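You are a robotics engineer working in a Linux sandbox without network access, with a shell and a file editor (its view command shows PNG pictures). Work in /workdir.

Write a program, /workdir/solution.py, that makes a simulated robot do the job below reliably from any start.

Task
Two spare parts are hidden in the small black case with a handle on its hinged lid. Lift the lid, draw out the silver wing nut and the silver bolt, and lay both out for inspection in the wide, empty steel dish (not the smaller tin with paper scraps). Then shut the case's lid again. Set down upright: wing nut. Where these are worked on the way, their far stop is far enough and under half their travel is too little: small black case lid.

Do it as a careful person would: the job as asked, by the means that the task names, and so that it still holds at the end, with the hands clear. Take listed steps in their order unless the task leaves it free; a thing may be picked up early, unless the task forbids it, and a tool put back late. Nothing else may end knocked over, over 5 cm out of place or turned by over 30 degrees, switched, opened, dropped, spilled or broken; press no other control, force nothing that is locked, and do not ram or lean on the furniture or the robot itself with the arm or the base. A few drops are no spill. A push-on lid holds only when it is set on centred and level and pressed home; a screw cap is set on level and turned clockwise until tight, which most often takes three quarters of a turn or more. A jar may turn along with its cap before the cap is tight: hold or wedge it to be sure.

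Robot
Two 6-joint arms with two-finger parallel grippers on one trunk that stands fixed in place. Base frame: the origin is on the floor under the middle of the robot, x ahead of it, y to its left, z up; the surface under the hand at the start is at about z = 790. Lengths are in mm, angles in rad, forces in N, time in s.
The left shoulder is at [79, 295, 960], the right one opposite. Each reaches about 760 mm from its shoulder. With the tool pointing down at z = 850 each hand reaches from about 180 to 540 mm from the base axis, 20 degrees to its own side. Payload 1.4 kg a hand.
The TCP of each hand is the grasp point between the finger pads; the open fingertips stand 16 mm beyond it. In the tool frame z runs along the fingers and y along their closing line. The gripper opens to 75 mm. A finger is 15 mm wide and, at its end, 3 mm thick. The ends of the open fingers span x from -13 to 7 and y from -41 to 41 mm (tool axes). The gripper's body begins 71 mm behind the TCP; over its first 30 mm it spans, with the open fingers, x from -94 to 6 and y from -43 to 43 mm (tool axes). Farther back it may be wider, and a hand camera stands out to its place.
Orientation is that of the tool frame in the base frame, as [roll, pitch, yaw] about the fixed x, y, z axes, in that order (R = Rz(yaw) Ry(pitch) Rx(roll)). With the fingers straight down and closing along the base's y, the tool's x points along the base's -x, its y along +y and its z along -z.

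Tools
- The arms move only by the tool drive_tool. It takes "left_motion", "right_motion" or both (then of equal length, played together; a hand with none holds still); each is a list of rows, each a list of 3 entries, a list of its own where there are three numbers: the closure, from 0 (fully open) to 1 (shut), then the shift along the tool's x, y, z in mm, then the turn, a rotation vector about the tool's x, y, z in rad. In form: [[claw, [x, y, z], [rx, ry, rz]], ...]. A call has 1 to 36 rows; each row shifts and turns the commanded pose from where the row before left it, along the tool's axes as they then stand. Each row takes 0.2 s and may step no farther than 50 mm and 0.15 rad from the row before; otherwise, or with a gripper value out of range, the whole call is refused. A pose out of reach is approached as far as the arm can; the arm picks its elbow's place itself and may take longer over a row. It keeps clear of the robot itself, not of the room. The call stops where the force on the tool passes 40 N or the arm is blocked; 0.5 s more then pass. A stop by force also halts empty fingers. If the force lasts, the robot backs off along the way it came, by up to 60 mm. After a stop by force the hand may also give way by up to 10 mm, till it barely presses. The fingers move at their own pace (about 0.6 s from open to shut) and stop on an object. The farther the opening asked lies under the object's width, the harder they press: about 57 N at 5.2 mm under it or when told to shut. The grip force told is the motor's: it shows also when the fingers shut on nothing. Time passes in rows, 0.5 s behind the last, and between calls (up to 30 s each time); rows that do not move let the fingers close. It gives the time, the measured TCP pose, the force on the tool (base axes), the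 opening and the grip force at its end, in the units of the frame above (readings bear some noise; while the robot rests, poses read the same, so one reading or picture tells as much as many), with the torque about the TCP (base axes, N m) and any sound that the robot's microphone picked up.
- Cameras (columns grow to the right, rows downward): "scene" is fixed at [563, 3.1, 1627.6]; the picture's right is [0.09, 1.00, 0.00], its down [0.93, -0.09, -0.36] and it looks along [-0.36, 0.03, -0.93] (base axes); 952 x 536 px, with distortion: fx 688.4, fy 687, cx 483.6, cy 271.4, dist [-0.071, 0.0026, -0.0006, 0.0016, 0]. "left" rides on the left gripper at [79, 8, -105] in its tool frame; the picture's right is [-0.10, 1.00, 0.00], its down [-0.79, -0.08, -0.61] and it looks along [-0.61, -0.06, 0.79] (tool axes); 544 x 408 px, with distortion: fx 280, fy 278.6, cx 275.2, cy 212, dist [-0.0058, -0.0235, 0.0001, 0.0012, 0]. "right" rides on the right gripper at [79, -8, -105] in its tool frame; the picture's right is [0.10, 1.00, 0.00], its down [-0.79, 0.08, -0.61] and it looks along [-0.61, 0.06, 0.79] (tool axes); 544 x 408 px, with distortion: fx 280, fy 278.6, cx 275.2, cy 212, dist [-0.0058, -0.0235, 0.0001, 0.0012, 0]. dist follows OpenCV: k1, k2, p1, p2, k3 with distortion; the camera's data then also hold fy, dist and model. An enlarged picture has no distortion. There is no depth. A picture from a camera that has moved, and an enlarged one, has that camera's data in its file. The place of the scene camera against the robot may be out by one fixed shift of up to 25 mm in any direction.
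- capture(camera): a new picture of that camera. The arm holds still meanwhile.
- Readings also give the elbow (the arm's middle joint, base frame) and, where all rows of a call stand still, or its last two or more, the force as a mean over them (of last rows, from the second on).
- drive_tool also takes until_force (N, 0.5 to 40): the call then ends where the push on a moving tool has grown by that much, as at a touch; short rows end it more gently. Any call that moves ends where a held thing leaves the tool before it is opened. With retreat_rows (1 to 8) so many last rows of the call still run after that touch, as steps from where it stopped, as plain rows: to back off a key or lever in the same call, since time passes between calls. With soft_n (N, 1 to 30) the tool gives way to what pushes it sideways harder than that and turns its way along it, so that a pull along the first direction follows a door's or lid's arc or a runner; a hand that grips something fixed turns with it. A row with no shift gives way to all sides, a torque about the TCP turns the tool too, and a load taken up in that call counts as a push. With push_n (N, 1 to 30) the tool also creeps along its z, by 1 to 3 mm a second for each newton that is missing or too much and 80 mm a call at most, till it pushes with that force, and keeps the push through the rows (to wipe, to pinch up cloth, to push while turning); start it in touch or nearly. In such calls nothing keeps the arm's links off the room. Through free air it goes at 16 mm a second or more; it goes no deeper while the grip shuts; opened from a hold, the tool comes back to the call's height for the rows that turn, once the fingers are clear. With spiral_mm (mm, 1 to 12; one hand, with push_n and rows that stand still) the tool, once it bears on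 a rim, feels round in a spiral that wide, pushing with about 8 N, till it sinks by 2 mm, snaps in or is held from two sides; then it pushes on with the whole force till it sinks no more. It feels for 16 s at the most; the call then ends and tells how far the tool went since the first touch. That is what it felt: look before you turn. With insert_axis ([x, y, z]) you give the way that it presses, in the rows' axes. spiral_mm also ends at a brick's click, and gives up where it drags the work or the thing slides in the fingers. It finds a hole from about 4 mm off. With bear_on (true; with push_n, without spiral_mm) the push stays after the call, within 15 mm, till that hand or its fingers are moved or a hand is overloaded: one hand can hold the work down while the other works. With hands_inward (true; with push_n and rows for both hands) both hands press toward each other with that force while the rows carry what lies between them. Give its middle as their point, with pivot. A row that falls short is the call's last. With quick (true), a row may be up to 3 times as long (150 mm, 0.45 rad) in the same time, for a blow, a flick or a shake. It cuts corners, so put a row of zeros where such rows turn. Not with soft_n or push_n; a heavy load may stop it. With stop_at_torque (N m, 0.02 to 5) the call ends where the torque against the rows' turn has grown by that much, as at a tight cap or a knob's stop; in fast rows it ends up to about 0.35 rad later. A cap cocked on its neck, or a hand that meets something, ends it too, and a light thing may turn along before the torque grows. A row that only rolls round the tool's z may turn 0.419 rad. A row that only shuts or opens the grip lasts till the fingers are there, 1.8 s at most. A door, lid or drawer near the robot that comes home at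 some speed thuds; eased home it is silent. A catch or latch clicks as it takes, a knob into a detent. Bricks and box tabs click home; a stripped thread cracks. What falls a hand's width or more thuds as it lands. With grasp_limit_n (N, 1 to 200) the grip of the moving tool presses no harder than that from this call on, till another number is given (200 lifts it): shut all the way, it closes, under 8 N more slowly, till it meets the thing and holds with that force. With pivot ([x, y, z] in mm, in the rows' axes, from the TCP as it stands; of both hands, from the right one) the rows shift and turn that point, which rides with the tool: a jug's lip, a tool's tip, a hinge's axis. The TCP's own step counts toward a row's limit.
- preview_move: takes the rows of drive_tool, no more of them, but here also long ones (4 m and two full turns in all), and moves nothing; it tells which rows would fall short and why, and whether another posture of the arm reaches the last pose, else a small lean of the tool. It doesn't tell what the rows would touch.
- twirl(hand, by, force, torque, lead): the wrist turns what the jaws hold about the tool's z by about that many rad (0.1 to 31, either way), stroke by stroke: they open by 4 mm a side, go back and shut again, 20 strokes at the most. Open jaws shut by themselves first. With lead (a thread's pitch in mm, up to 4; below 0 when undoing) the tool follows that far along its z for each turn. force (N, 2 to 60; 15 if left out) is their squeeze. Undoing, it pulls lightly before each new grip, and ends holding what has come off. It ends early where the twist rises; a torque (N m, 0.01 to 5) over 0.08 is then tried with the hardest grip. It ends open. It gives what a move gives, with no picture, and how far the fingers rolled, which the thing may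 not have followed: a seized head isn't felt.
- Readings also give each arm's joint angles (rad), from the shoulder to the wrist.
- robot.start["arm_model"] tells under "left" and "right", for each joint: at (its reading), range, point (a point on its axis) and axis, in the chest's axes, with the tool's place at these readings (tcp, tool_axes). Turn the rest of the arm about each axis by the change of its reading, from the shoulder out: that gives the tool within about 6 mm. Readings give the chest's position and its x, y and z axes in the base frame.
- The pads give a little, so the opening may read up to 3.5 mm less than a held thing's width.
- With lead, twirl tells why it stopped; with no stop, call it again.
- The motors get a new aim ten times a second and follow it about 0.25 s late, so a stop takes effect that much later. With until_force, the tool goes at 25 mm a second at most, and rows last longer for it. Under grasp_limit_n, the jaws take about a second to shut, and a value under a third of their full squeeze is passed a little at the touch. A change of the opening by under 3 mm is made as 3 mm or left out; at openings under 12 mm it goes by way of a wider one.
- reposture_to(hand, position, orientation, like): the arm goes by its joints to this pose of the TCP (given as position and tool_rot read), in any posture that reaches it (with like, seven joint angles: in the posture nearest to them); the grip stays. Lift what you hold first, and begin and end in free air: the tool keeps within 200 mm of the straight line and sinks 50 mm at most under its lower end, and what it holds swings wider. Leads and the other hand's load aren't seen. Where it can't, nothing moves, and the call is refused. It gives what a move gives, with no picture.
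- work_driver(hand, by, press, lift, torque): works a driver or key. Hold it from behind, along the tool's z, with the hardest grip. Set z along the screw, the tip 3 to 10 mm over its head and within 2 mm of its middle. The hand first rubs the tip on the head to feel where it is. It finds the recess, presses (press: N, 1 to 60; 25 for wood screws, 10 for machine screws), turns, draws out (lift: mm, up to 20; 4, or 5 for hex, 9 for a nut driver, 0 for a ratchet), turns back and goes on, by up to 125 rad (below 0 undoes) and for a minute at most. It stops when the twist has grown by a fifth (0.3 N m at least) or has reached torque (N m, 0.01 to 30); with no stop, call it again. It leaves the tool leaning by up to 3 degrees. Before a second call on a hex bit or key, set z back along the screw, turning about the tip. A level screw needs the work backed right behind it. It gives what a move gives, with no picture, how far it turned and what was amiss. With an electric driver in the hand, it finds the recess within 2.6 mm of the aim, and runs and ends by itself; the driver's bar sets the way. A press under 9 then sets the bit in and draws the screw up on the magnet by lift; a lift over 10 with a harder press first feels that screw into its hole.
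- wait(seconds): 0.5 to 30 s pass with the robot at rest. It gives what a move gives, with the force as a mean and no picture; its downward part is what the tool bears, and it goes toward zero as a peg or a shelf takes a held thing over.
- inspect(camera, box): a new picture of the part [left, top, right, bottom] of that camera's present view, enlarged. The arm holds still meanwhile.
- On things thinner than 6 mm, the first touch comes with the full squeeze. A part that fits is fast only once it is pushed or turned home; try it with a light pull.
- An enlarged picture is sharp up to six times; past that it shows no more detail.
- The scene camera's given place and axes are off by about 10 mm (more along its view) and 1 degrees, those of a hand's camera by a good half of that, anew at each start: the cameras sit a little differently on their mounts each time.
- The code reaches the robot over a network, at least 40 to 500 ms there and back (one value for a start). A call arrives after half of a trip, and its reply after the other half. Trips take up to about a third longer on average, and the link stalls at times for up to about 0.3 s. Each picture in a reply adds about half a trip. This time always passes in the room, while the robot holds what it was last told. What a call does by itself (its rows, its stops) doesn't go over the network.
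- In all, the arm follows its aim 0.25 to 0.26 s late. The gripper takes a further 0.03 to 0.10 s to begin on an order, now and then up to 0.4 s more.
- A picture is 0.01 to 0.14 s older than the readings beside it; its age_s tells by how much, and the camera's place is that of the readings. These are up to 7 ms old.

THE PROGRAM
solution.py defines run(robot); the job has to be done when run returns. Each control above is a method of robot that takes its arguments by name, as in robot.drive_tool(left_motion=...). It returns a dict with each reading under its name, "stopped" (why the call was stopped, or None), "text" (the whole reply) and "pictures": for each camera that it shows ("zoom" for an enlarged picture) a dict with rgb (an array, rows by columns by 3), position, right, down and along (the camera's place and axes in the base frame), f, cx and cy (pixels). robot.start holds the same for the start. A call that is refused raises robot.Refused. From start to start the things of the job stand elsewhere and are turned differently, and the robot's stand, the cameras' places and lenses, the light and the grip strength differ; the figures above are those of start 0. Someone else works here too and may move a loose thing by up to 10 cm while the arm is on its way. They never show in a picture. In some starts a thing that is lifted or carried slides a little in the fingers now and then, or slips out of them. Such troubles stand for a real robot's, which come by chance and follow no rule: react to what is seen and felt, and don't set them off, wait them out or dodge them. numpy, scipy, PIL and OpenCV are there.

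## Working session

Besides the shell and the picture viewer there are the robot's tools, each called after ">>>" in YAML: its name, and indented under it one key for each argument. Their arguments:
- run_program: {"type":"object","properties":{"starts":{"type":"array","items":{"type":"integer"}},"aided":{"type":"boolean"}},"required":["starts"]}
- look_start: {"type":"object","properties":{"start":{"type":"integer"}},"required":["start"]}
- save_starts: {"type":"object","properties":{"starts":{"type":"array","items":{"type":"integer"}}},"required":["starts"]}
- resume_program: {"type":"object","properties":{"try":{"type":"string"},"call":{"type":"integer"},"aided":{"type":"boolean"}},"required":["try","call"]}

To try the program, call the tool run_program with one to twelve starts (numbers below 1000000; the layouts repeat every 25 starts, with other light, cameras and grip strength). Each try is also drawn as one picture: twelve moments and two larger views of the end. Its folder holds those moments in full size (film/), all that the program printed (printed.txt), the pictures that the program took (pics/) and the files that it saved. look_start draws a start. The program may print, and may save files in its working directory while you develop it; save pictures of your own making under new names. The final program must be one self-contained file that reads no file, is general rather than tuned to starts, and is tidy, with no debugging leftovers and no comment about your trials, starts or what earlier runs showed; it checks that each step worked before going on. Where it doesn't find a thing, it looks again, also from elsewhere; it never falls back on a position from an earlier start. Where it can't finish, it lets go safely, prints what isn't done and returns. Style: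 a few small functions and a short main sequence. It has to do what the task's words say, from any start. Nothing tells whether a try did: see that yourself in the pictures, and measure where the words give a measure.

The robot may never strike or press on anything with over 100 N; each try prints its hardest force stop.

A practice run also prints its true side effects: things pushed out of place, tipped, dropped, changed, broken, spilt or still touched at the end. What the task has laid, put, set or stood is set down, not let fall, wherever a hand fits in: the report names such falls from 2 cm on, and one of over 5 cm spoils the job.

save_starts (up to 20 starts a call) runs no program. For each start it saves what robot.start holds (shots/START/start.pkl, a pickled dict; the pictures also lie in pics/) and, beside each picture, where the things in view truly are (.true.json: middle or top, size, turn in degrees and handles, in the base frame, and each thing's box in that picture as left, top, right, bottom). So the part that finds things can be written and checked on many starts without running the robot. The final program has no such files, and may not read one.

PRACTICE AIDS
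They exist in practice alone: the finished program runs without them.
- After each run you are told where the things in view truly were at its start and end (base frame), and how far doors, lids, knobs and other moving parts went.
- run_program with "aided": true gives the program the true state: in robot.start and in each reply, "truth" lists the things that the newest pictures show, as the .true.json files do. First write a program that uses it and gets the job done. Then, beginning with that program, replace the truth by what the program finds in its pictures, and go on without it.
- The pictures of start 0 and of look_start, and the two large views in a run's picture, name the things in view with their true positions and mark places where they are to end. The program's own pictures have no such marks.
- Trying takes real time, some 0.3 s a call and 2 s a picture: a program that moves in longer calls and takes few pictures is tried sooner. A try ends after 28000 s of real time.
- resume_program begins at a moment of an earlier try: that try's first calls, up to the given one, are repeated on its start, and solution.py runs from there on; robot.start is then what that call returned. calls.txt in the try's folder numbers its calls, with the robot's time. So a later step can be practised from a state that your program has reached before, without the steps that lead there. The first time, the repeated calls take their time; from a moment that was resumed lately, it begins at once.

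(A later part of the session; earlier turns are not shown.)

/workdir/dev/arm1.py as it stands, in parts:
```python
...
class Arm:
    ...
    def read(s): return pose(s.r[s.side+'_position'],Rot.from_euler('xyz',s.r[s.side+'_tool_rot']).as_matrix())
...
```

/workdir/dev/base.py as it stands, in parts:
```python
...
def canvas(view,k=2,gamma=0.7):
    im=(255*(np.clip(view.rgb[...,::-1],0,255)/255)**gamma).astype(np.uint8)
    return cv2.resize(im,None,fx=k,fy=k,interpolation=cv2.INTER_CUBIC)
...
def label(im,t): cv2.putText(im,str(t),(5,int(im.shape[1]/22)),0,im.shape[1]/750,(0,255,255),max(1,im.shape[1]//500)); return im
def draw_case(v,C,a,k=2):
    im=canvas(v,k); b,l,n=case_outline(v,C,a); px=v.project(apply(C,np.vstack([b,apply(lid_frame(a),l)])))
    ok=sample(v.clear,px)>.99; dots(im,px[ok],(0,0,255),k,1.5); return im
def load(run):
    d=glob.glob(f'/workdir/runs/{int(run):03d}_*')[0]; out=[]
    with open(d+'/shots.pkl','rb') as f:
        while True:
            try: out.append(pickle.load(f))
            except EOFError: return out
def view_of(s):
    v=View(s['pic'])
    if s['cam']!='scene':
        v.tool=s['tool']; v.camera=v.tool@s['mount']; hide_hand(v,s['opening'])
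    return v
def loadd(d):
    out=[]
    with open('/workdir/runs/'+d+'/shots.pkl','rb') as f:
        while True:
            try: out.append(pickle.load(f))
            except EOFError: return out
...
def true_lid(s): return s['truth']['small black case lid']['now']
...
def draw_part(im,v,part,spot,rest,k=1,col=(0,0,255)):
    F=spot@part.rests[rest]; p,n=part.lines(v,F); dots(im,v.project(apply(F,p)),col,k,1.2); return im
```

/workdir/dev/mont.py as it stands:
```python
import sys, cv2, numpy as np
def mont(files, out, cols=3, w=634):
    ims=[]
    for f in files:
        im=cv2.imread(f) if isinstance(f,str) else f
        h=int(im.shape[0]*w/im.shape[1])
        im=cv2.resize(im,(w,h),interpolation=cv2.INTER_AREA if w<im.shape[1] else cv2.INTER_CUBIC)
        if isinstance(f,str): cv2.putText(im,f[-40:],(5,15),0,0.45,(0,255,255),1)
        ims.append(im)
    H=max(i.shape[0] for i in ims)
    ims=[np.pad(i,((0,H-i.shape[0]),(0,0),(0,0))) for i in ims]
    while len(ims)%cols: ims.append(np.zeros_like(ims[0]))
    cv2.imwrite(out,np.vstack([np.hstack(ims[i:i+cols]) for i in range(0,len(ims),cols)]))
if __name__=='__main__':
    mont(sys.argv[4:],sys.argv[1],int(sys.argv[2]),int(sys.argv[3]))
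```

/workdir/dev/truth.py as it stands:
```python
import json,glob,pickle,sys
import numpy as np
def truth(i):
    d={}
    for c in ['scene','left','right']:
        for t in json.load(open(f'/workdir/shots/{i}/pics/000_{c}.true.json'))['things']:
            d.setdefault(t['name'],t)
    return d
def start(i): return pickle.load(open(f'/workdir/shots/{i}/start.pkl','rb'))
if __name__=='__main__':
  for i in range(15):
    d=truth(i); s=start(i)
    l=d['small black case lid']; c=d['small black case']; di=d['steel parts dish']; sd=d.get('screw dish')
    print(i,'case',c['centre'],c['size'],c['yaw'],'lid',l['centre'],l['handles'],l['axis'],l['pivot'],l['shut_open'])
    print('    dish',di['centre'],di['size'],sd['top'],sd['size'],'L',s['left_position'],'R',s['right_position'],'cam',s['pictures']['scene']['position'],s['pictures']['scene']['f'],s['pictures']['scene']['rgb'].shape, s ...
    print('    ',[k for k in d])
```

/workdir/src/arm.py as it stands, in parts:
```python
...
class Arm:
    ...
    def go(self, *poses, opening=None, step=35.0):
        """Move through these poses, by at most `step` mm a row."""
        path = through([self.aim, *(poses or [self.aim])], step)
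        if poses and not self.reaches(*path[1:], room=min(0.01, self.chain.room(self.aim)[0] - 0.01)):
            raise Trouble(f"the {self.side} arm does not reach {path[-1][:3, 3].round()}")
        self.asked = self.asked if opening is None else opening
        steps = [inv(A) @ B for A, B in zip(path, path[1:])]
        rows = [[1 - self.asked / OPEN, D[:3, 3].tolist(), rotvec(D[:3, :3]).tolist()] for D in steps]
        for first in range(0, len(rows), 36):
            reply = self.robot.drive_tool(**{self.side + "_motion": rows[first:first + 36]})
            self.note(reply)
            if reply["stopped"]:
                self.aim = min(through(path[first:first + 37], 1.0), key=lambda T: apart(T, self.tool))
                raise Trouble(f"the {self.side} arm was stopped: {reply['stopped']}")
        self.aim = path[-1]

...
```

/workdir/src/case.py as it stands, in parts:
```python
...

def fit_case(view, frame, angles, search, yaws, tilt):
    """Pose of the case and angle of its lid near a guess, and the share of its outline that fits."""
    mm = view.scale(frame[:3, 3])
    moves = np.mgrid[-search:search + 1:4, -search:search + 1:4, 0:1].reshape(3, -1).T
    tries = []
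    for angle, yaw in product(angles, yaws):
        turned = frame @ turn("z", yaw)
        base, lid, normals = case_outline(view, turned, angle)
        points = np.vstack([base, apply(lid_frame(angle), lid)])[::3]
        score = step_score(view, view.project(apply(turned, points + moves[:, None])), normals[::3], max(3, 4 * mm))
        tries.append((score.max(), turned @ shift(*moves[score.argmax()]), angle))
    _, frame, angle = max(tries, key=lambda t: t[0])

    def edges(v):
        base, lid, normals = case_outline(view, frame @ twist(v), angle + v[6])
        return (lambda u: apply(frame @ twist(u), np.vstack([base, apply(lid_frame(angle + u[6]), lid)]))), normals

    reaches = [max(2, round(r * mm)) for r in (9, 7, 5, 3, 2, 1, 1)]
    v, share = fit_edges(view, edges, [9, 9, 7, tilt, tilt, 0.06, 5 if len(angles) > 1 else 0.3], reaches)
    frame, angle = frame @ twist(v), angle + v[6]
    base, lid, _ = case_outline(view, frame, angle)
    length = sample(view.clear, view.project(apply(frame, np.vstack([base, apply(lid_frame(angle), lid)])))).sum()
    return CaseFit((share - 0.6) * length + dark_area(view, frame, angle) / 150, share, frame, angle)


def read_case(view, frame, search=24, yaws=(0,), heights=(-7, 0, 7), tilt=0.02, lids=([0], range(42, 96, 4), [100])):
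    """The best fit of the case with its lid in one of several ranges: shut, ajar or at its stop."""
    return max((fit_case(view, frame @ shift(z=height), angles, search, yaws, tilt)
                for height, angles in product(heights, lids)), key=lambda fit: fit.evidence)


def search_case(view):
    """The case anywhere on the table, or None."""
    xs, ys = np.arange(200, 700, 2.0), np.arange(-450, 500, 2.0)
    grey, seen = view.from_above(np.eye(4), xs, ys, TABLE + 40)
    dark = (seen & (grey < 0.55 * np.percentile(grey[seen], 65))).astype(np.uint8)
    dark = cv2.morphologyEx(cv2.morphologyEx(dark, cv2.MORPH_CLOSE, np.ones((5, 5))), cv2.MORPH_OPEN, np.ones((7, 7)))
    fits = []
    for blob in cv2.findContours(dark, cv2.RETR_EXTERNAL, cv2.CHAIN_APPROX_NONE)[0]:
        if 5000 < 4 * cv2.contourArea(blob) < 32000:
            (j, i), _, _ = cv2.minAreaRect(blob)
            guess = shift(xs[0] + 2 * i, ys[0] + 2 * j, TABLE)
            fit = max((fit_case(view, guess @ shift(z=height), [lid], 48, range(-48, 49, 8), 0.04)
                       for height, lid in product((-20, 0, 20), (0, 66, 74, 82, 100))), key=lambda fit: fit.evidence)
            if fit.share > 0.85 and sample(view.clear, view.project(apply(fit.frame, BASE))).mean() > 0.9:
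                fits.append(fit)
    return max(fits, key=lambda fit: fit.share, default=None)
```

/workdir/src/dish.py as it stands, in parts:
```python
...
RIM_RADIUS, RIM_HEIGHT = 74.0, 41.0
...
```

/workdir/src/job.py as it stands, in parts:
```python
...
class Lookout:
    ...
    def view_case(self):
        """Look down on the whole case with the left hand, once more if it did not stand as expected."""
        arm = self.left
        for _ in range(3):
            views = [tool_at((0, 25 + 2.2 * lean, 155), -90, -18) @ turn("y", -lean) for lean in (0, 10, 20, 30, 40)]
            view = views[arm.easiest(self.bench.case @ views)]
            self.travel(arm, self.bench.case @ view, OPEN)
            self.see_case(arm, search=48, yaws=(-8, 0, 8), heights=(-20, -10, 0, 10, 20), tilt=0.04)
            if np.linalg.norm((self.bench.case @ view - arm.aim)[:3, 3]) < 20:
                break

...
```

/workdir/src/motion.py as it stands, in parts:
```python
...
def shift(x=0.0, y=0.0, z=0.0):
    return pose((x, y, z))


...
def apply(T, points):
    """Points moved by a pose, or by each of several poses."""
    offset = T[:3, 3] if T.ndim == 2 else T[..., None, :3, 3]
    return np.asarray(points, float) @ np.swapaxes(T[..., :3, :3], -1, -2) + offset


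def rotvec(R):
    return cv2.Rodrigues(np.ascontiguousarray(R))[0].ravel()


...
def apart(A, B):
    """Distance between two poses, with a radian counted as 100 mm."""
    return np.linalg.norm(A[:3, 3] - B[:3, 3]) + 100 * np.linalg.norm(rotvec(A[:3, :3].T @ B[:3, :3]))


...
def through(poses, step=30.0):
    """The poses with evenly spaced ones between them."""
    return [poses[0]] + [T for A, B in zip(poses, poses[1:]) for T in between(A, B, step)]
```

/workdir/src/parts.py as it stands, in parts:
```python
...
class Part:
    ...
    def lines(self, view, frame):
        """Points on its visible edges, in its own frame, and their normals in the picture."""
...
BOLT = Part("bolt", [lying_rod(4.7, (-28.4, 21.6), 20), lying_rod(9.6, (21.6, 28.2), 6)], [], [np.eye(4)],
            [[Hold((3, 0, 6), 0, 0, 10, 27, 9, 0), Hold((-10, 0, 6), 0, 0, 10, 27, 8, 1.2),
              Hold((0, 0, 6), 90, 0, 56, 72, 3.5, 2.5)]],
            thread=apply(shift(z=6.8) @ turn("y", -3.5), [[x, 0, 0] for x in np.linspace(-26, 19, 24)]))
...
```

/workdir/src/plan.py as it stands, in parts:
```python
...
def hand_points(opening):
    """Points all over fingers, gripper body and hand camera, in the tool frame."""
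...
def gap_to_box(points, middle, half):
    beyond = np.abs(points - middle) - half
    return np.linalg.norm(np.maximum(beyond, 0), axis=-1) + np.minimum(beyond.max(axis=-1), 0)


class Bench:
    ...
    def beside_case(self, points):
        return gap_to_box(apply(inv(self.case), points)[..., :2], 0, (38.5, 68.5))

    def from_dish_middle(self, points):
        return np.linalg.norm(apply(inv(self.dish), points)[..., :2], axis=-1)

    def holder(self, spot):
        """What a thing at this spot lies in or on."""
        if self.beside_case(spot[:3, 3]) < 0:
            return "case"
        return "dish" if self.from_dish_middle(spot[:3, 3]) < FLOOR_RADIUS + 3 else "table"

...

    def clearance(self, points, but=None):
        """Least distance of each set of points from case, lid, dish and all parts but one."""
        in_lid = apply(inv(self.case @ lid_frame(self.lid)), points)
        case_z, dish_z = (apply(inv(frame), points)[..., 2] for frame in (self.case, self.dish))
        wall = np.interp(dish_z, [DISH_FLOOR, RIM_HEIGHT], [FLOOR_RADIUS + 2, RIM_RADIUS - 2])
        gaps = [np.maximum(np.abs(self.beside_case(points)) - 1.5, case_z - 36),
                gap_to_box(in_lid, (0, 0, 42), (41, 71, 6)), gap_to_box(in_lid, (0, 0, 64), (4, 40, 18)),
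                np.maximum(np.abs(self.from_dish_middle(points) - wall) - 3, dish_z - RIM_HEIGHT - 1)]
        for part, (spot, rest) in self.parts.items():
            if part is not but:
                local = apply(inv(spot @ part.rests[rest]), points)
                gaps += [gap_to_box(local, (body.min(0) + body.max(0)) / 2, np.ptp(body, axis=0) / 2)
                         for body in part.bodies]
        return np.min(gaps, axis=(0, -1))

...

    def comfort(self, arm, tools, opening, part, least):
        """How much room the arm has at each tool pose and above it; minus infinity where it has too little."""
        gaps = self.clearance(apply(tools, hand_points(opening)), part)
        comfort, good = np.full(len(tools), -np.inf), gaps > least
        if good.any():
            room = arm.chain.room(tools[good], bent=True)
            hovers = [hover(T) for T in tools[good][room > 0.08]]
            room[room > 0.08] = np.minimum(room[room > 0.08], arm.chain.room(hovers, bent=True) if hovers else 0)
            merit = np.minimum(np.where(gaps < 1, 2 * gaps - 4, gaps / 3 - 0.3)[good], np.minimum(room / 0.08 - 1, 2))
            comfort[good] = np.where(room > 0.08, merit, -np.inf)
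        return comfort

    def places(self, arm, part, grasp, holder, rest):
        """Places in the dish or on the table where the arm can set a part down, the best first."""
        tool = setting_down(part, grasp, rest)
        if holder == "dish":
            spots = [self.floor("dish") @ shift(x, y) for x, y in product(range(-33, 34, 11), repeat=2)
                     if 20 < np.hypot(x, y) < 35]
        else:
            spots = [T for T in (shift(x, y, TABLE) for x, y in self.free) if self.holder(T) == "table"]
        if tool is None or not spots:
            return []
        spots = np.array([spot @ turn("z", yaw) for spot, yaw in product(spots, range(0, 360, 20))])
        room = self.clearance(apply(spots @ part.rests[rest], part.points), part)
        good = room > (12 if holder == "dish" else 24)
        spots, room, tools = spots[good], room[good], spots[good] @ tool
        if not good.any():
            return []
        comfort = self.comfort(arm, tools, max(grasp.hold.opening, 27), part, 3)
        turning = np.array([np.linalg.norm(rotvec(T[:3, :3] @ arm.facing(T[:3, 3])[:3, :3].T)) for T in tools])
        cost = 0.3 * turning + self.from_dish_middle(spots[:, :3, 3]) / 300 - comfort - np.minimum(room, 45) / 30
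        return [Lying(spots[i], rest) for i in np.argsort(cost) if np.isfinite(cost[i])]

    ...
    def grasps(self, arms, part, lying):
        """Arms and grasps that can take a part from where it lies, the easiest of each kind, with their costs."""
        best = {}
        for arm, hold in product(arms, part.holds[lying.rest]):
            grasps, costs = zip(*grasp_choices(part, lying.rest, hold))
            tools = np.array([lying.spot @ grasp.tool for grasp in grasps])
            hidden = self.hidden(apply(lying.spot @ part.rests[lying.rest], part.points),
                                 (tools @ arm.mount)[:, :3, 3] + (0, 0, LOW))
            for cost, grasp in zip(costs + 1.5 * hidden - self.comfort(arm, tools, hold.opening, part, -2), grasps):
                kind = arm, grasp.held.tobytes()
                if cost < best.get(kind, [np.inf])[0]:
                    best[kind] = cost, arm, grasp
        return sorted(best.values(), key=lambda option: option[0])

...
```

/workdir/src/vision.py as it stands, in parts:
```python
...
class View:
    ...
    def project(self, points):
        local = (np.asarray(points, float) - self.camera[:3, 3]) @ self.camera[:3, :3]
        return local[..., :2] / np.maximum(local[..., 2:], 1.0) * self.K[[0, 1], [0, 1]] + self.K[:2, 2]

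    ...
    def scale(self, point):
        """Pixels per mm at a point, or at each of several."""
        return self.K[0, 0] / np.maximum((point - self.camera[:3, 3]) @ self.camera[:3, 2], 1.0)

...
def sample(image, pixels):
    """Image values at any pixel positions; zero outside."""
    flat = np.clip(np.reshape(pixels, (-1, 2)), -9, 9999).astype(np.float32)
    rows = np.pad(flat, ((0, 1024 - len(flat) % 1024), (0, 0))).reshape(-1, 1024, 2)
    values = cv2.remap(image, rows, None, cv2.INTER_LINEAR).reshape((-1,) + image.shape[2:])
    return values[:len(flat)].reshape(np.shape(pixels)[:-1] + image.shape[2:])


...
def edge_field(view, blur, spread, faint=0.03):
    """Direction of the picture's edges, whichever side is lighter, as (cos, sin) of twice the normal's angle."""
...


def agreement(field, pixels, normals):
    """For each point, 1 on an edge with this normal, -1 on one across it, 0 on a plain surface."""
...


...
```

View /workdir/dev/m.png

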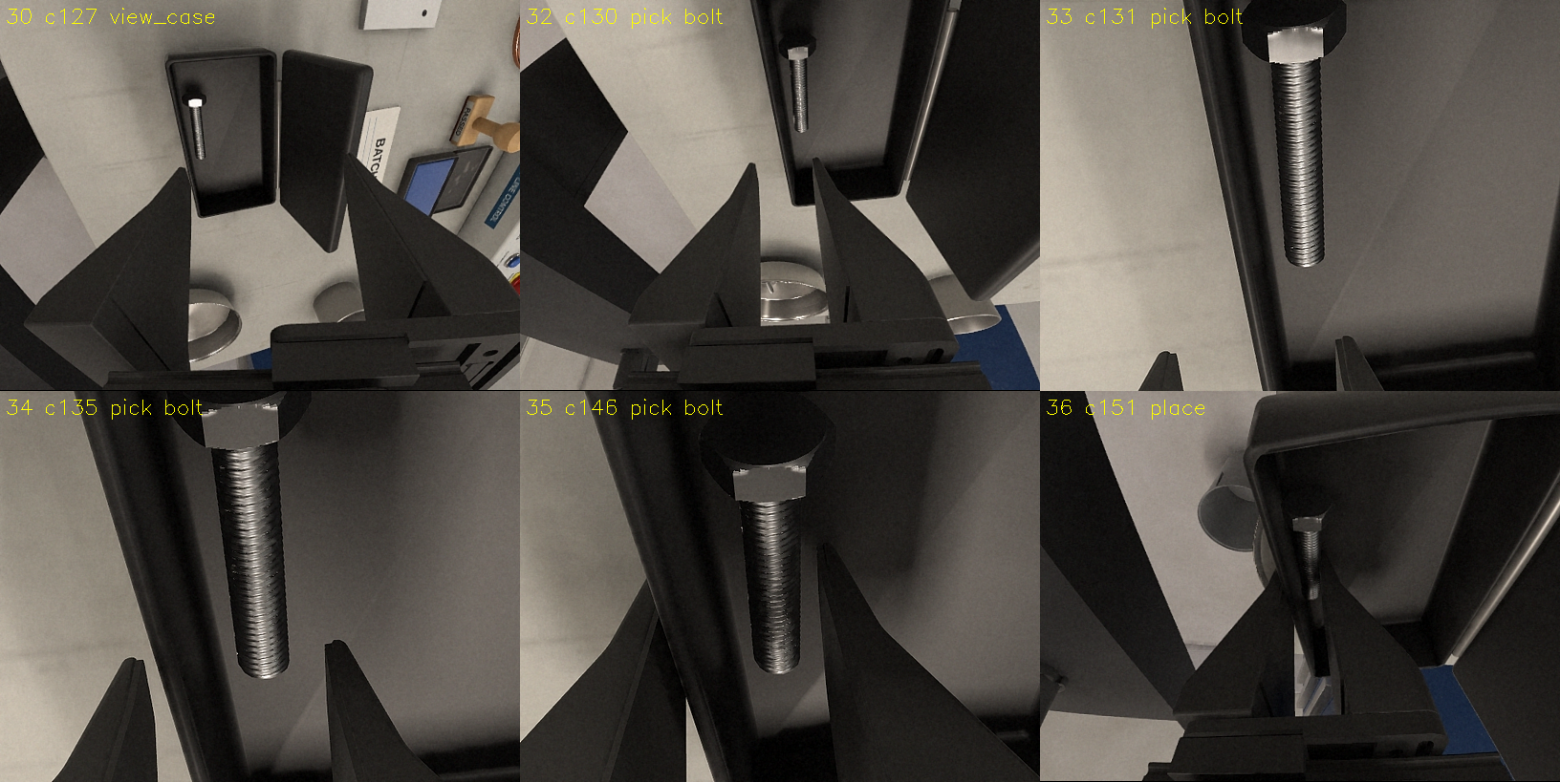

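```bash
cd /workdir
grep -rh "stopped" runs/*/log.txt runs/*/printed.txt 2>/dev/null | sed 's/[0-9.]\+/N/g' | sed 's/.*stopped in/stopped in/' | cut -c1-260 | sort | uniq -c | sort -rn | head -20; cat dev/cover.py; cat dev/base.py dev/fake.py
```

```text
      3 stopped in row N (left hand): the force on the tool changed by as much as was asked; the commanded pose now lies on the row's line, as far along as the tool got]
      3 stopped in row N (left hand): the force on the tool changed by as much as was asked; the commanded pose now lies on the row's line, as far along as the tool got
      2 stopped in row N (right hand): the held thing left the tool; the commanded pose is now the measured oneN
      2 stopped in row N (left hand): the held thing left the tool; the commanded pose is now the measured oneN
      1 {'stopped': None, 'text': 'left hand would fall short: row N, N, N, N, N (row N: joint N at its end (N is at the shoulder); short by N mm and N rad; no clear posture reaches the last pose from here; it does with the tool turned by [N, -N, N] rad about the base
      1 {'stopped': None, 'text': 'every row is in reach', 'every row is in reach': '', 'truth': [{'name': 'small black case lid', 'centre': [N, N, N], 'handles': [[N, N, N]], 'moves': 'turns', 'axis': [N, N, N], 'pivot': [N, N, N], 'now': N, 'shut_open': [N, N]}, {'n
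      1 stopped in row N (right hand): the held thing left the tool; the commanded pose is now the measured one]
      1 stopped in row N (left hand): the held thing left the tool; the commanded pose is now the measured one]
      1 dict_keys(['stopped', 'text', 'clock', 'left_position', 'left_tool_rot', 'left_force', 'left_moment', 'left_opening', 'left_gripper_force', 'left_joint angles', 'left_elbow', 'right_position', 'right_tool_rot', 'right_force', 'right_moment', 'right_opening', '
      1     stopped = selfNmove(*poses, **options)
from fake import *
# cover.py mode n seed
mode=sys.argv[1]; rng=np.random.default_rng(int(sys.argv[3])); jobs={}; ok=0; n=0; T=0
while n<int(sys.argv[2]):
    i=int(rng.integers(15)); job=setup(i); b=job.bench
    part=NUT if mode[0]=='n' else BOLT; rest=int(mode[2]) if len(mode)>2 else 0
    if part is BOLT: b.parts[NUT]=Lying(b.floor('dish')@shift(-20,15)@turn('z',120),0)
    for _ in range(999):
        yaw=rng.uniform(0,360) if mode[1]!='k' else 90+rng.uniform(-15,15)
        if mode[1] in 'ck': spot=b.floor('case')@shift(*rng.uniform(-1,1,2)*(37,67))@turn('z',yaw); h='case'
        if mode[1]=='d': spot=b.floor('dish')@shift(*rng.uniform(-55,55,2))@turn('z',yaw); h='dish'
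        if mode[1]=='t': spot=shift(b.case[0,3]+rng.uniform(-110,60),rng.uniform(b.dish[1,3],b.case[1,3]),TABLE)@turn('z',yaw); h='table'
        P=apply(spot@part.rests[rest],part.points); gap=b.clearance(P,part)
        if b.holder(spot)==h and gap>1 and (h!='table' or b.from_dish_middle(spot[:3,3])>78): break
    b.parts[part]=Lying(spot,rest); t=time.time(); 
    if job.laid_out(part): out=[b.next_move(job.arms,part) and 'again']
    else: out=chain(job,part)
    n+=1; good=out[-1] is not None; ok+=good; T+=time.time()-t
    if not good or len(sys.argv)>4: print(i,(inv(b.floor(h if h!='table' else 'case'))@spot)[:2,3].round(),round(yaw),'gap %.0f'%gap,' | '.join(map(str,out)))
print(mode,ok,'of',n,'%.1fs each'%(T/n))
import sys,pickle,glob,os,time
for f in 'head motion vision fingers arm case dish table parts plan job'.split():
    if os.path.exists(f'/workdir/src/{f}.py'): exec(compile(open(f'/workdir/src/{f}.py').read(),f'/workdir/src/{f}.py','exec'))
np.set_printoptions(precision=2,suppress=True,linewidth=170)
from mont import mont
from truth import truth,start
def canvas(view,k=2,gamma=0.7):
    im=(255*(np.clip(view.rgb[...,::-1],0,255)/255)**gamma).astype(np.uint8)
    return cv2.resize(im,None,fx=k,fy=k,interpolation=cv2.INTER_CUBIC)
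def dots(im,px,col,k=2,r=1):
    for u in np.reshape(px,(-1,2)):
        if np.abs(u).max()<5000: cv2.circle(im,tuple(int(round(v*16)) for v in (u+.5)*k-.5),int(r*16),col,-1,cv2.LINE_AA,4)
def label(im,t): cv2.putText(im,str(t),(5,int(im.shape[1]/22)),0,im.shape[1]/750,(0,255,255),max(1,im.shape[1]//500)); return im
def draw_case(v,C,a,k=2):
    im=canvas(v,k); b,l,n=case_outline(v,C,a); px=v.project(apply(C,np.vstack([b,apply(lid_frame(a),l)])))
    ok=sample(v.clear,px)>.99; dots(im,px[ok],(0,0,255),k,1.5); return im
def load(run):
    d=glob.glob(f'/workdir/runs/{int(run):03d}_*')[0]; out=[]
    with open(d+'/shots.pkl','rb') as f:
        while True:
            try: out.append(pickle.load(f))
            except EOFError: return out
def view_of(s):
    v=View(s['pic'])
    if s['cam']!='scene':
        v.tool=s['tool']; v.camera=v.tool@s['mount']; hide_hand(v,s['opening'])
    return v
def loadd(d):
    out=[]
    with open('/workdir/runs/'+d+'/shots.pkl','rb') as f:
        while True:
            try: out.append(pickle.load(f))
            except EOFError: return out
def true_case(s):
    c=s['truth']['small black case']; return shift(*c['centre'][:2],790)@turn('z',c['yaw']+90)
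def true_lid(s): return s['truth']['small black case lid']['now']
def draw_dish(v,D,k=2):
    im=canvas(v,k,.9); p,n=dish_lines(v,D); px=v.project(apply(D,p)); dots(im,px[sample(v.clear,px)>.99],(0,0,255),k,1.5); return im
def crop(im,v,P,k,half):
    u=(v.project(P)*k).astype(int); u=np.clip(u,0,im.shape[1::-1]); im=np.pad(im,((half,half),(half,half),(0,0))); return im[u[1]:u[1]+2*half,u[0]:u[0]+2*half].copy()
def true_dish(s): return shift(*s['truth']['steel parts dish']['centre'][:2],790)
def draw_part(im,v,part,spot,rest,k=1,col=(0,0,255)):
    F=spot@part.rests[rest]; p,n=part.lines(v,F); dots(im,v.project(apply(F,p)),col,k,1.2); return im
from base import *
class FakeRobot:
    def __init__(s,i): s.start=start(i)
def setup(i,case=None,dish=None):
    job=Job(FakeRobot(i)); T=truth(i)
    c=T['small black case']['centre'] if case is None else case; d=T['steel parts dish']['centre'] if dish is None else dish
    b=job.bench; b.case=shift(c[0],c[1],TABLE); b.dish=shift(d[0],d[1],TABLE); b.lid=100
    b.parts={NUT:Lying(b.floor('case')@shift(y=-35)@turn('z',90),0),BOLT:Lying(b.floor('case')@shift(y=30)@turn('z',90),0)}
    cells=np.dstack([GRID,np.full(GRID.shape[:2],TABLE)])
    b.free=free_spots(((b.beside_case(cells)<14)|(b.from_dish_middle(cells)<88))*1.0,b.case,b.dish)
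    for a in job.arms: a.aim=PARK[a.side]
    return job
def ang(T): return np.degrees(Rot.from_matrix(T[:3,:3]).as_euler('xyz')).round()
def chain(job,part,verbose=True):
    b=job.bench; out=[]
    for k in range(5):
        if job.laid_out(part): return out
        r=b.next_move(job.arms,part)
        if not r: return out+[None]
        arm,_,g,_,p=r; rest=b.parts[part].rest; src=b.parts[part].spot
        gap=b.clearance(apply(src@g.tool,hand_points(g.hold.opening)),part)
        t=setting_down(part,g,p.rest)
        out.append('%s %s %s gap%.0f -> %s r%d %s %d lean%d'%(arm.side,g.hold.point,ang(g.tool),gap,b.holder(p.spot),p.rest,p.spot[:2,3].round(),heading(p.spot),np.degrees(np.arctan2(-t[2,0],-t[2,2]))))
        b.parts[part]=p
    return out+[None]
```

```bash
cd /workdir; cp -r src src_old5; python3 - <<'E'
import re
p='src/plan.py'; s=open(p).read()
s=s.replace('''    def clearance(self, points, but=None):
        """Least distance of each set of points from case, lid, dish and all parts but one."""
''','''    def clearance(self, points, but=None, holder=None):
        """Least distance of each set of points from case, lid, dish and all parts but one.

        With a holder named, the points have to keep to its side of the walls.
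        """
''')
s=s.replace('''        gaps = [np.maximum(np.abs(self.beside_case(points)) - 1.5, case_z - 36),
                gap_to_box(in_lid, (0, 0, 42), (41, 71, 6)), gap_to_box(in_lid, (0, 0, 64), (4, 40, 18)),
                np.maximum(np.abs(self.from_dish_middle(points) - wall) - 3, dish_z - RIM_HEIGHT - 1)]
''','''        outside = {"case": self.beside_case(points), "dish": self.from_dish_middle(points) - wall}
        from_case, from_dish = (np.abs(gap) if not holder else -gap if name == holder else gap
                                for name, gap in outside.items())
        gaps = [np.maximum(from_case - 1.5, case_z - 36), np.maximum(from_dish - 3, dish_z - RIM_HEIGHT - 1),
                gap_to_box(in_lid, (0, 0, 42), (41, 71, 6)), gap_to_box(in_lid, (0, 0, 64), (4, 40, 18))]
''')
s=s.replace("def comfort(self, arm, tools, opening, part, least):","def comfort(self, arm, tools, opening, part, holder, least):")
s=s.replace("gaps = self.clearance(apply(tools, hand_points(opening)), part)","gaps = self.clearance(apply(tools, hand_points(opening)), part, holder)")
s=s.replace("max(grasp.hold.opening, 27), part, 3)","max(grasp.hold.opening, 27), part, holder, 3)")
s=s.replace("""            for cost, grasp in zip(costs + 1.5 * hidden - self.comfort(arm, tools, hold.opening, part, -2), grasps):
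""","""            comfort = self.comfort(arm, tools, hold.opening, part, self.holder(lying.spot), -2)
            for cost, grasp in zip(costs + 1.5 * hidden - comfort, grasps):
""")
open(p,'w').write(s)
p='src/arm.py'; s=open(p).read()
s=s.replace("self.aim = min(through(path[first:first + 37], 1.0), key=lambda T: apart(T, self.tool))","self.aim = self.tool")
open(p,'w').write(s)
E
cd dev; export OMP_NUM_THREADS=1 OPENBLAS_NUM_THREADS=1; (python3 cover.py bc 50 1 > /tmp/a.txt; python3 cover.py bk 40 1 >> /tmp/a.txt) & (python3 cover.py nc 50 1 > /tmp/b.txt; python3 cover.py nk 40 1 >> /tmp/b.txt); wait; cut -c1-200 /tmp/a.txt /tmp/b.txt
```

```text
7 [-26.  60.] 342 gap 4 None
7 [  4. -63.] 147 gap 5 None
12 [-35.  23.] 212 gap 8 None
6 [-32.  44.] 299 gap 3 None
0 [ -8. -66.] 64 gap 16 None
7 [35. 17.] 140 gap 12 None
0 [ 35. -29.] 178 gap 23 None
0 [-36. -26.] 326 gap 14 None
14 [-34. -44.] 48 gap 9 None
14 [ 32. -64.] 304 gap 13 None
14 [  8. -62.] 234 gap 4 None
0 [-31. -38.] 7 gap 18 None
6 [-31.  57.] 151 gap 8 None
0 [-29.  -5.] 42 gap 7 None
6 [ 33. -20.] 232 gap 7 None
12 [ 25. -60.] 165 gap 4 None
bc 34 of 50 1.2s each
7 [-26.  60.] 104 gap 9 None
3 [-17. -66.] 89 gap 11 None
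14 [  0. -65.] 86 gap 23 None
bk 37 of 40 2.5s each
nc 50 of 50 1.4s each
nk 40 of 40 1.3s each
```

```bash
cd /workdir/dev; sed -i 's/gap=b.clearance(P,part)/gap=b.clearance(P,part,h)/; s/and gap>1 and/and gap>-0.5 and/' cover.py; sed -i 's/hand_points(g.hold.opening)),part)/hand_points(g.hold.opening)),part,b.holder(src))/' fake.py; export OMP_NUM_THREADS=1 OPENBLAS_NUM_THREADS=1; (python3 cover.py bc 80 1 > /tmp/a.txt; python3 cover.py bk 80 1 >> /tmp/a.txt) & (python3 cover.py nc 60 1 > /tmp/b.txt; python3 cover.py nk 60 1 >> /tmp/b.txt; python3 cover.py bd 40 1 >> /tmp/b.txt); wait; cut -c1-200 /tmp/a.txt /tmp/b.txt
```

```text
bc 80 of 80 1.3s each
bk 80 of 80 3.2s each
nc 60 of 60 1.1s each
nk 60 of 60 1.6s each
bd 40 of 40 0.8s each
```

```bash
cd /workdir; grep -v "truth\|LAG" runs/028_start7/log.txt | cut -c1-150 | sed -n 14,75p; cat > dev/lowcase.py <<'E'
from base import *
def rd(run,f):
    out=[]
    with open(f'/workdir/runs/{run}/{f}.pkl','rb') as h:
        while True:
            try: out.append(pickle.load(h))
            except EOFError: return out
if __name__=='__main__':
    ims=[]
    for run in sys.argv[2:]:
        S={s['call']:s for s in loadd(run)}
        for r in rd(run,'reads'):
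            ev,share,F,lid=r['out']; s=S[r['call']]
            if share<float(sys.argv[1]) and len(ims)<12:
                ims.append(label(draw_case(view_of(s),F,lid),f"{run[4:]} c{r['call']} {s['cam']} {share:.2f} {lid:.0f}"))
    mont(ims,'m.png',4,480); print(len(ims))
E
cd dev; python3 lowcase.py 0.8 028_start57 028_start7
```

```text
  case left 0.52 38 [-10.6  -1.2  10. ]
Trouble: the case is not where it was.
> survey  call 17
> locate wing nut call 19
> view_case  call 19
  case left 1.0 0 [-0.6 -0.7 -0.2]
> raise_by_handle  call 21
  case left 0.54 38 [-9.5 -0.3 10.4]
Trouble: the case is not where it was.
> survey  call 24
> locate wing nut call 26
> view_case  call 26
  case left 1.0 0 [ 0.3 -0.3 -0.5]
> raise_by_handle  call 28
  case left 0.54 38 [-9.5 -0.6  9.9]
Trouble: the case is not where it was.
> survey  call 31
> locate wing nut call 33
> view_case  call 33
  case left 1.0 0 [-0.7  0.2  0.3]
> raise_by_handle  call 35
  case left 0.5 38 [-9.2  0.6  9.5]
Trouble: the case is not where it was.
> locate bolt call 37
> view_case  call 37
  case left 1.0 0 [1.2 1.4 2.6]
> raise_by_handle  call 39
  case left 0.97 0 [-9.3 -0.1 14.3]
  case left 0.98 0 [-2.1  5.2 -2.8]
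  case left 0.99 41 [ 12.   -0.7 -12.2]
> swing_by_edge  call 50
  case left 0.95 79 [ 3.5 -3.2  3.9]
> view_case  call 55
  case left 0.95 100 [-2.5 -2.5 -2.1]
  part bolt case 32 None 0.58 [436.3 144.5 793.4] 89 0
  part wing nut case 32 None 0.83 [433.4  80.2 795.7] 88 0
grasp bolt right (3, 0, 6) [-164.6   24.2 -173.6] [380. -80.] 0
> view_dish  call 59
  dish right 0.96 [ 10.8 -19.6  -2.6]
grasp bolt right (3, 0, 6) [-170.6   31.7 -175. ] [400. -80.] 0
> pick bolt call 62
  case right 0.6 100 [ 7.9  4.3 -7. ]
Trouble: the case is not where it was.
> survey  call 65
grasp bolt right (3, 0, 6) [-164.6   24.2 -173.6] [400. -80.] 0
> view_dish  call 67
  dish right 0.93 [0.6 2.3 0.7]
grasp bolt right (3, 0, 6) [-164.6   24.2 -173.6] [400. -80.] 0
> pick bolt call 69
  case right 0.95 100 [ 6.4 -4.6 -2.6]
  part bolt case 24 0 0.6 [441.4 144.7 790.2] 92 0
  part bolt case 8 0 0.64 [444.2 148.3 790.3] 91 0
  touch 6.1 reading [-5.9 -1.7 -8.3]
  part bolt case 14.051983970377364 0 0.58 [445.  139.7 796. ] 91 0
  miss -11.4 0.2
  touch -0.6 reading [-1.3 -0.3 -3.3]
  part bolt case 8.565083374870483 0 0.56 [444.7 139.4 795.2] 91 0
  miss -1.8 0.9
  grip 8.3
  lifted 8.3
> place  call 97
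  touched 3.3 [-2.2  0.2 -2.6] 8.3
8
```

View /workdir/dev/m.png

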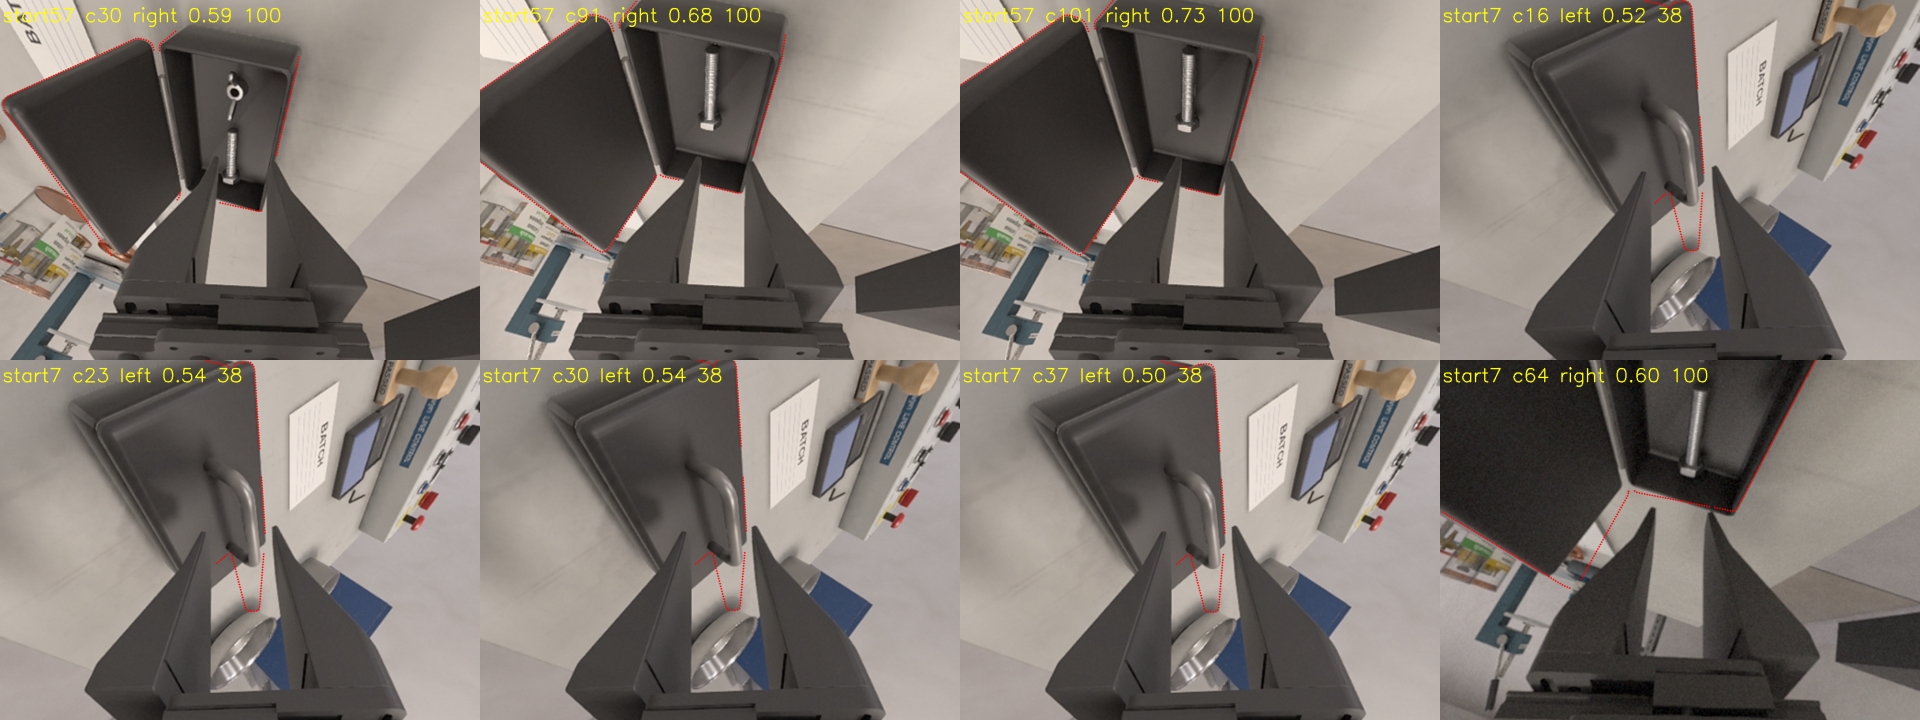

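```bash
cd /workdir/dev; cat > wide.py <<'E'
from lowcase import *
for run in sys.argv[2:]:
    S={s['call']:s for s in loadd(run)}
    for r in rd(run,'reads'):
        ev,share,F,lid=r['out']; s=S[r['call']]
        if share<float(sys.argv[1]):
            v=view_of(s); o=f"{run[4:]} c{r['call']} {s['cam']} {s['tag'][:10]} true {true_lid(s):.0f} was {share:.2f}/{lid:.0f}/{ev:.0f} "
            for kw in (dict(tilt=0.05),dict(heights=(-16,-8,0,8,16)),dict(heights=(-16,-8,0,8,16),tilt=0.05),dict(heights=(-16,-8,0,8,16),tilt=0.05,yaws=(-5,0,5))):
                t=time.time(); f=read_case(v,r['frame'],**{**r['k'],**kw}); D=inv(r['frame'])@f.frame
                o+=f"| {f.share:.2f}/{f.lid:.0f}/{f.evidence:.0f} {time.time()-t:.1f}s "
            print(o,D[:3,3].round(),np.degrees(rotvec(D[:3,:3])).round(1))
E
export OMP_NUM_THREADS=1 OPENBLAS_NUM_THREADS=1; python3 wide.py 0.88 028_start57 028_start7 > /tmp/a.txt & python3 wide.py 0.88 028_start38 028_start39 028_start50 028_start53 028_start54 028_start56 028_start58 > /tmp/b.txt; wait; cat /tmp/a.txt /tmp/b.txt
```

```text
start57 c30 right pick wing  true 100 was 0.59/100/320 | 0.86/100/376 0.1s | 0.58/100/319 0.2s | 0.86/100/376 0.2s | 0.86/100/376 0.2s  [ 15. -11.  -7.] [1.1 7.7 1.6]
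start57 c37 right pick wing  true 100 was 0.85/100/378 | 0.85/100/378 0.1s | 0.85/100/378 0.2s | 0.85/100/378 0.2s | 0.85/100/378 0.2s  [ 14. -10.  -0.] [-0.8  2.8 -0.8]
start57 c91 right pick bolt true 100 was 0.68/100/426 | 0.76/100/444 0.1s | 0.68/100/425 0.2s | 0.88/100/473 0.2s | 0.88/100/473 0.2s  [13. -4. -3.] [2.  7.6 2. ]
start57 c101 right pick bolt true 100 was 0.73/100/445 | 0.80/100/461 0.1s | 0.73/100/445 0.2s | 0.91/100/486 0.2s | 0.91/100/486 0.2s  [13. -6. -2.] [1.9 7.8 2. ]
start7 c9 left raise_by_h true -0 was 0.84/0/240 | 0.82/0/233 0.2s | 1.00/-0/268 0.4s | 1.00/-0/268 0.4s | 1.00/-0/271 0.7s  [-11.   3.  16.] [ 0.8 -0.6  1.8]
start7 c16 left raise_by_h true -0 was 0.52/38/214 | 0.84/-0/216 0.2s | 1.00/-0/262 0.4s | 0.98/-0/266 0.4s | 0.95/-0/267 0.7s  [-10.   1.  17.] [-0.2 -1.1  1.3]
start7 c23 left raise_by_h true -0 was 0.54/38/215 | 0.83/-0/209 0.2s | 1.00/-0/257 0.4s | 0.99/-0/266 0.4s | 0.99/-0/269 0.6s  [-9.  1. 17.] [-0.2 -1.3  1.5]
start7 c30 left raise_by_h true -0 was 0.54/38/219 | 0.55/39/217 0.2s | 0.98/-0/260 0.4s | 0.99/-0/263 0.4s | 0.98/-0/271 0.6s  [-10.   2.  18.] [-0.  -1.2  1.6]
start7 c37 left raise_by_h true -0 was 0.50/38/209 | 0.50/39/208 0.2s | 1.00/-0/258 0.4s | 1.00/-0/269 0.4s | 1.00/-0/269 0.6s  [-8.  1. 16.] [-0.7 -1.3  0.5]
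start7 c64 right pick bolt true 100 was 0.60/100/428 | 0.98/100/519 0.3s | 0.60/100/428 0.3s | 0.98/100/519 0.3s | 0.98/100/519 0.3s  [ 6. -3. -3.] [1.9 8.  1.9]
start38 c18 left swing_by_e true 77 was 0.85/78/214 | 0.86/77/215 0.2s | 0.85/78/213 0.4s | 0.86/77/215 0.4s | 0.86/77/215 0.6s  [ 1. -2.  2.] [ 0.7  0.1 -0.2]
start38 c112 left view_case  true 100 was 0.85/100/206 | 0.85/100/206 0.9s | 0.85/100/206 0.9s | 0.85/100/206 0.9s | 0.85/100/206 1.0s  [-1.  3.  0.] [-2.2 -1.2  3.1]
start39 c18 left swing_by_e true 77 was 0.86/78/225 | 0.86/78/226 0.2s | 0.86/78/226 0.4s | 0.86/78/226 0.4s | 0.86/78/226 0.7s  [-2.  1. -1.] [ 0.1 -0.9 -0.1]
start50 c7 left raise_by_h true -0 was 0.87/0/214 | 0.89/0/214 0.2s | 0.90/-0/219 0.4s | 0.91/-0/220 0.4s | 0.90/-0/219 0.6s  [-9.  5. 13.] [2.7 0.3 1.9]
start50 c18 left swing_by_e true 79 was 0.87/78/227 | 0.88/79/230 0.2s | 0.88/78/230 0.4s | 0.89/79/232 0.4s | 0.89/79/232 0.6s  [ 0. -2.  2.] [ 1.  -1.4 -0.4]
start50 c61 left pick bolt true 100 was 0.81/100/310 | 0.82/100/311 0.1s | 0.81/100/310 0.2s | 0.82/100/311 0.2s | 0.82/100/311 0.2s  [1. 2. 0.] [ 0.2 -0.4  0.3]
start53 c25 left view_case  true 100 was 0.85/100/210 | 0.85/100/210 1.0s | 0.86/100/212 0.9s | 0.86/100/212 0.9s | 0.86/100/212 0.9s  [-2. -1.  1.] [0.1 0.6 0.3]
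start54 c20 left swing_by_e true 77 was 0.87/77/238 | 0.87/77/238 0.2s | 0.87/77/238 0.4s | 0.88/77/239 0.4s | 0.88/77/239 0.6s  [ 0. -2.  1.] [ 0.7 -0.3 -0.1]
start54 c25 left view_case  true 100 was 0.87/100/228 | 0.87/100/228 1.0s | 0.87/100/228 0.9s | 0.87/100/228 1.0s | 0.87/100/228 0.9s  [-2.  1. -1.] [-0.4  0.4  0.5]
start54 c69 right pick bolt true 100 was 0.85/100/603 | 0.85/100/603 0.2s | 0.98/100/628 0.3s | 0.97/100/627 0.3s | 0.97/100/627 0.3s  [-5.  2.  3.] [1.  0.3 0.2]
start56 c13 left raise_by_h true 50 was 0.86/47/340 | 0.86/47/341 0.1s | 0.87/47/341 0.1s | 0.87/44/340 0.1s | 0.87/44/340 0.3s  [ 2. -2. -2.] [-0.1  1.7 -1.2]
start56 c103 right pick bolt true 100 was 0.85/100/518 | 0.86/100/520 0.2s | 0.85/100/518 0.3s | 0.86/100/520 0.3s | 0.86/100/520 0.3s  [ 3. -7. -0.] [-0.6  2.3  4.6]
start58 c18 left swing_by_e true 79 was 0.85/79/218 | 0.85/79/218 0.2s | 0.85/79/218 0.4s | 0.85/79/218 0.4s | 0.85/79/218 0.6s  [-1. -1.  1.] [ 0.2 -1.1 -0.3]
start58 c23 left view_case  true 100 was 0.87/100/216 | 0.87/100/216 0.9s | 0.87/100/216 0.9s | 0.87/100/216 0.9s | 0.87/100/216 1.0s  [-4. -0. -0.] [0.2 0.9 0.3]
```

```bash
cd /workdir; python3 - <<'E'
p='src/case.py'; s=open(p).read()
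s=s.replace("def read_case(view, frame, search=24, yaws=(0,), heights=(-7, 0, 7), tilt=0.02, lids=([0], range(42, 96, 4), [100])):","def read_case(view, frame, search=24, yaws=(0,), heights=range(-18, 19, 9), lids=([0], range(42, 96, 4), [100])):")
s=s.replace("fit_case(view, frame @ shift(z=height), angles, search, yaws, tilt)","fit_case(view, frame @ shift(z=height), angles, search, yaws)")
s=s.replace("def fit_case(view, frame, angles, search, yaws, tilt):","def fit_case(view, frame, angles, search, yaws):")
s=s.replace("[9, 9, 7, tilt, tilt, 0.06,","[9, 9, 7, 0.05, 0.05, 0.06,")
s=s.replace("range(-48, 49, 8), 0.04)","range(-48, 49, 8))")
open(p,'w').write(s)
p='src/job.py'; s=open(p).read()
s=s.replace("search=48, yaws=(-8, 0, 8), heights=(-20, -10, 0, 10, 20), tilt=0.04)","search=48, yaws=(-8, 0, 8))")
open(p,'w').write(s)
E
cd dev; cat > boltdata.py <<'E'
from lowcase import *
def recs(runs):
    for run in runs:
        S={s['call']:s for s in loadd(run)}
        for r in rd(run,'finds'):
            s=S[r['call']]; v=view_of(s); v.clear=np.unpackbits(r['clear'])[:v.grey.size].reshape(v.grey.shape).astype(np.float32)
            yield run,r,s,v
def comps(v,spot):
    mm=v.scale(spot[:3,3]); fine=edge_field(v,.5*mm,.3*mm); th=edge_field(v,.1*mm,mm,.05)
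    def match(field,points,normals):
        px=v.project(apply(spot,points)); return agreement(field,px,normals).sum()/max(sample(v.clear,px).sum(),.75*len(points))
    line=v.project(apply(spot,BOLT.thread)); way=np.tile((line[-1]-line[0])/np.linalg.norm(line[-1]-line[0]),(len(line),1))
    return match(fine,*BOLT.lines(v,spot)),match(th,BOLT.thread,way),mm
if __name__=='__main__':
    ims=[]
    for run,r,s,v in recs(sys.argv[2:]):
        if r['part']!='bolt': continue
        spot,rest,sc=r['out']; a,b,mm=comps(v,spot)
        if sc<float(sys.argv[1]): ims.append(label(draw_part(canvas(v,1,.8),v,BOLT,spot,0),f"{run[9:]} c{r['call']} {sc:.2f} o{a:.2f} t{b:.2f} mm{mm:.1f}"))
        else: print(f"{a:.2f}/{b:.2f}",end=' ')
    mont(ims[:24],'m.png',6,320); print(len(ims),v.grey.shape)
E
python3 boltdata.py 0.53 $(cd ../runs; ls -d 028_*)
```

```text
0.82/0.45 0.66/0.35 0.69/0.43 0.71/0.24 0.84/0.41 0.77/0.32 0.81/0.28 0.75/0.20 0.83/0.35 0.70/0.33 0.72/0.35 0.65/0.28 0.65/0.56 0.76/0.21 0.75/0.52 0.75/0.45 0.74/0.52 0.81/0.31 0.76/0.54 0.82/0.48 0.71/0.54 0.79/0.32 0.78/0.53 0.77/0.49 0.69/0.57 0.62/0.54 0.83/0.46 0.84/0.27 0.83/0.16 0.54/0.59 0.62/0.67 0.71/0.74 0.58/0.57 0.57/0.55 0.68/0.56 0.67/0.52 0.73/0.65 0.82/0.45 0.84/0.43 0.80/0.26 0.72/0.37 0.72/0.77 0.85/0.26 0.84/0.22 0.64/0.49 0.77/0.45 0.87/0.23 0.70/0.18 0.63/0.37 0.83/0.19 0.75/0.11 0.73/0.21 0.81/0.16 0.72/0.11 0.80/0.19 0.67/0.24 0.82/0.01 0.72/0.51 0.70/0.58 0.64/0.37 0.65/0.29 0.69/0.36 0.70/0.31 0.74/0.15 0.78/0.54 0.69/0.71 0.85/0.27 0.75/0.49 0.86/0.40 0.82/0.47 0.61/0.48 0.57/0.55 0.66/0.47 0.83/0.23 0.70/0.38 0.71/0.49 0.79/0.17 0.62/0.43 0.80/0.07 0.76/0.29 0.72/0.38 0.71/0.29 0.69/0.26 0.66/0.31 0.71/0.53 0.70/0.63 29 (410, 544)
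```

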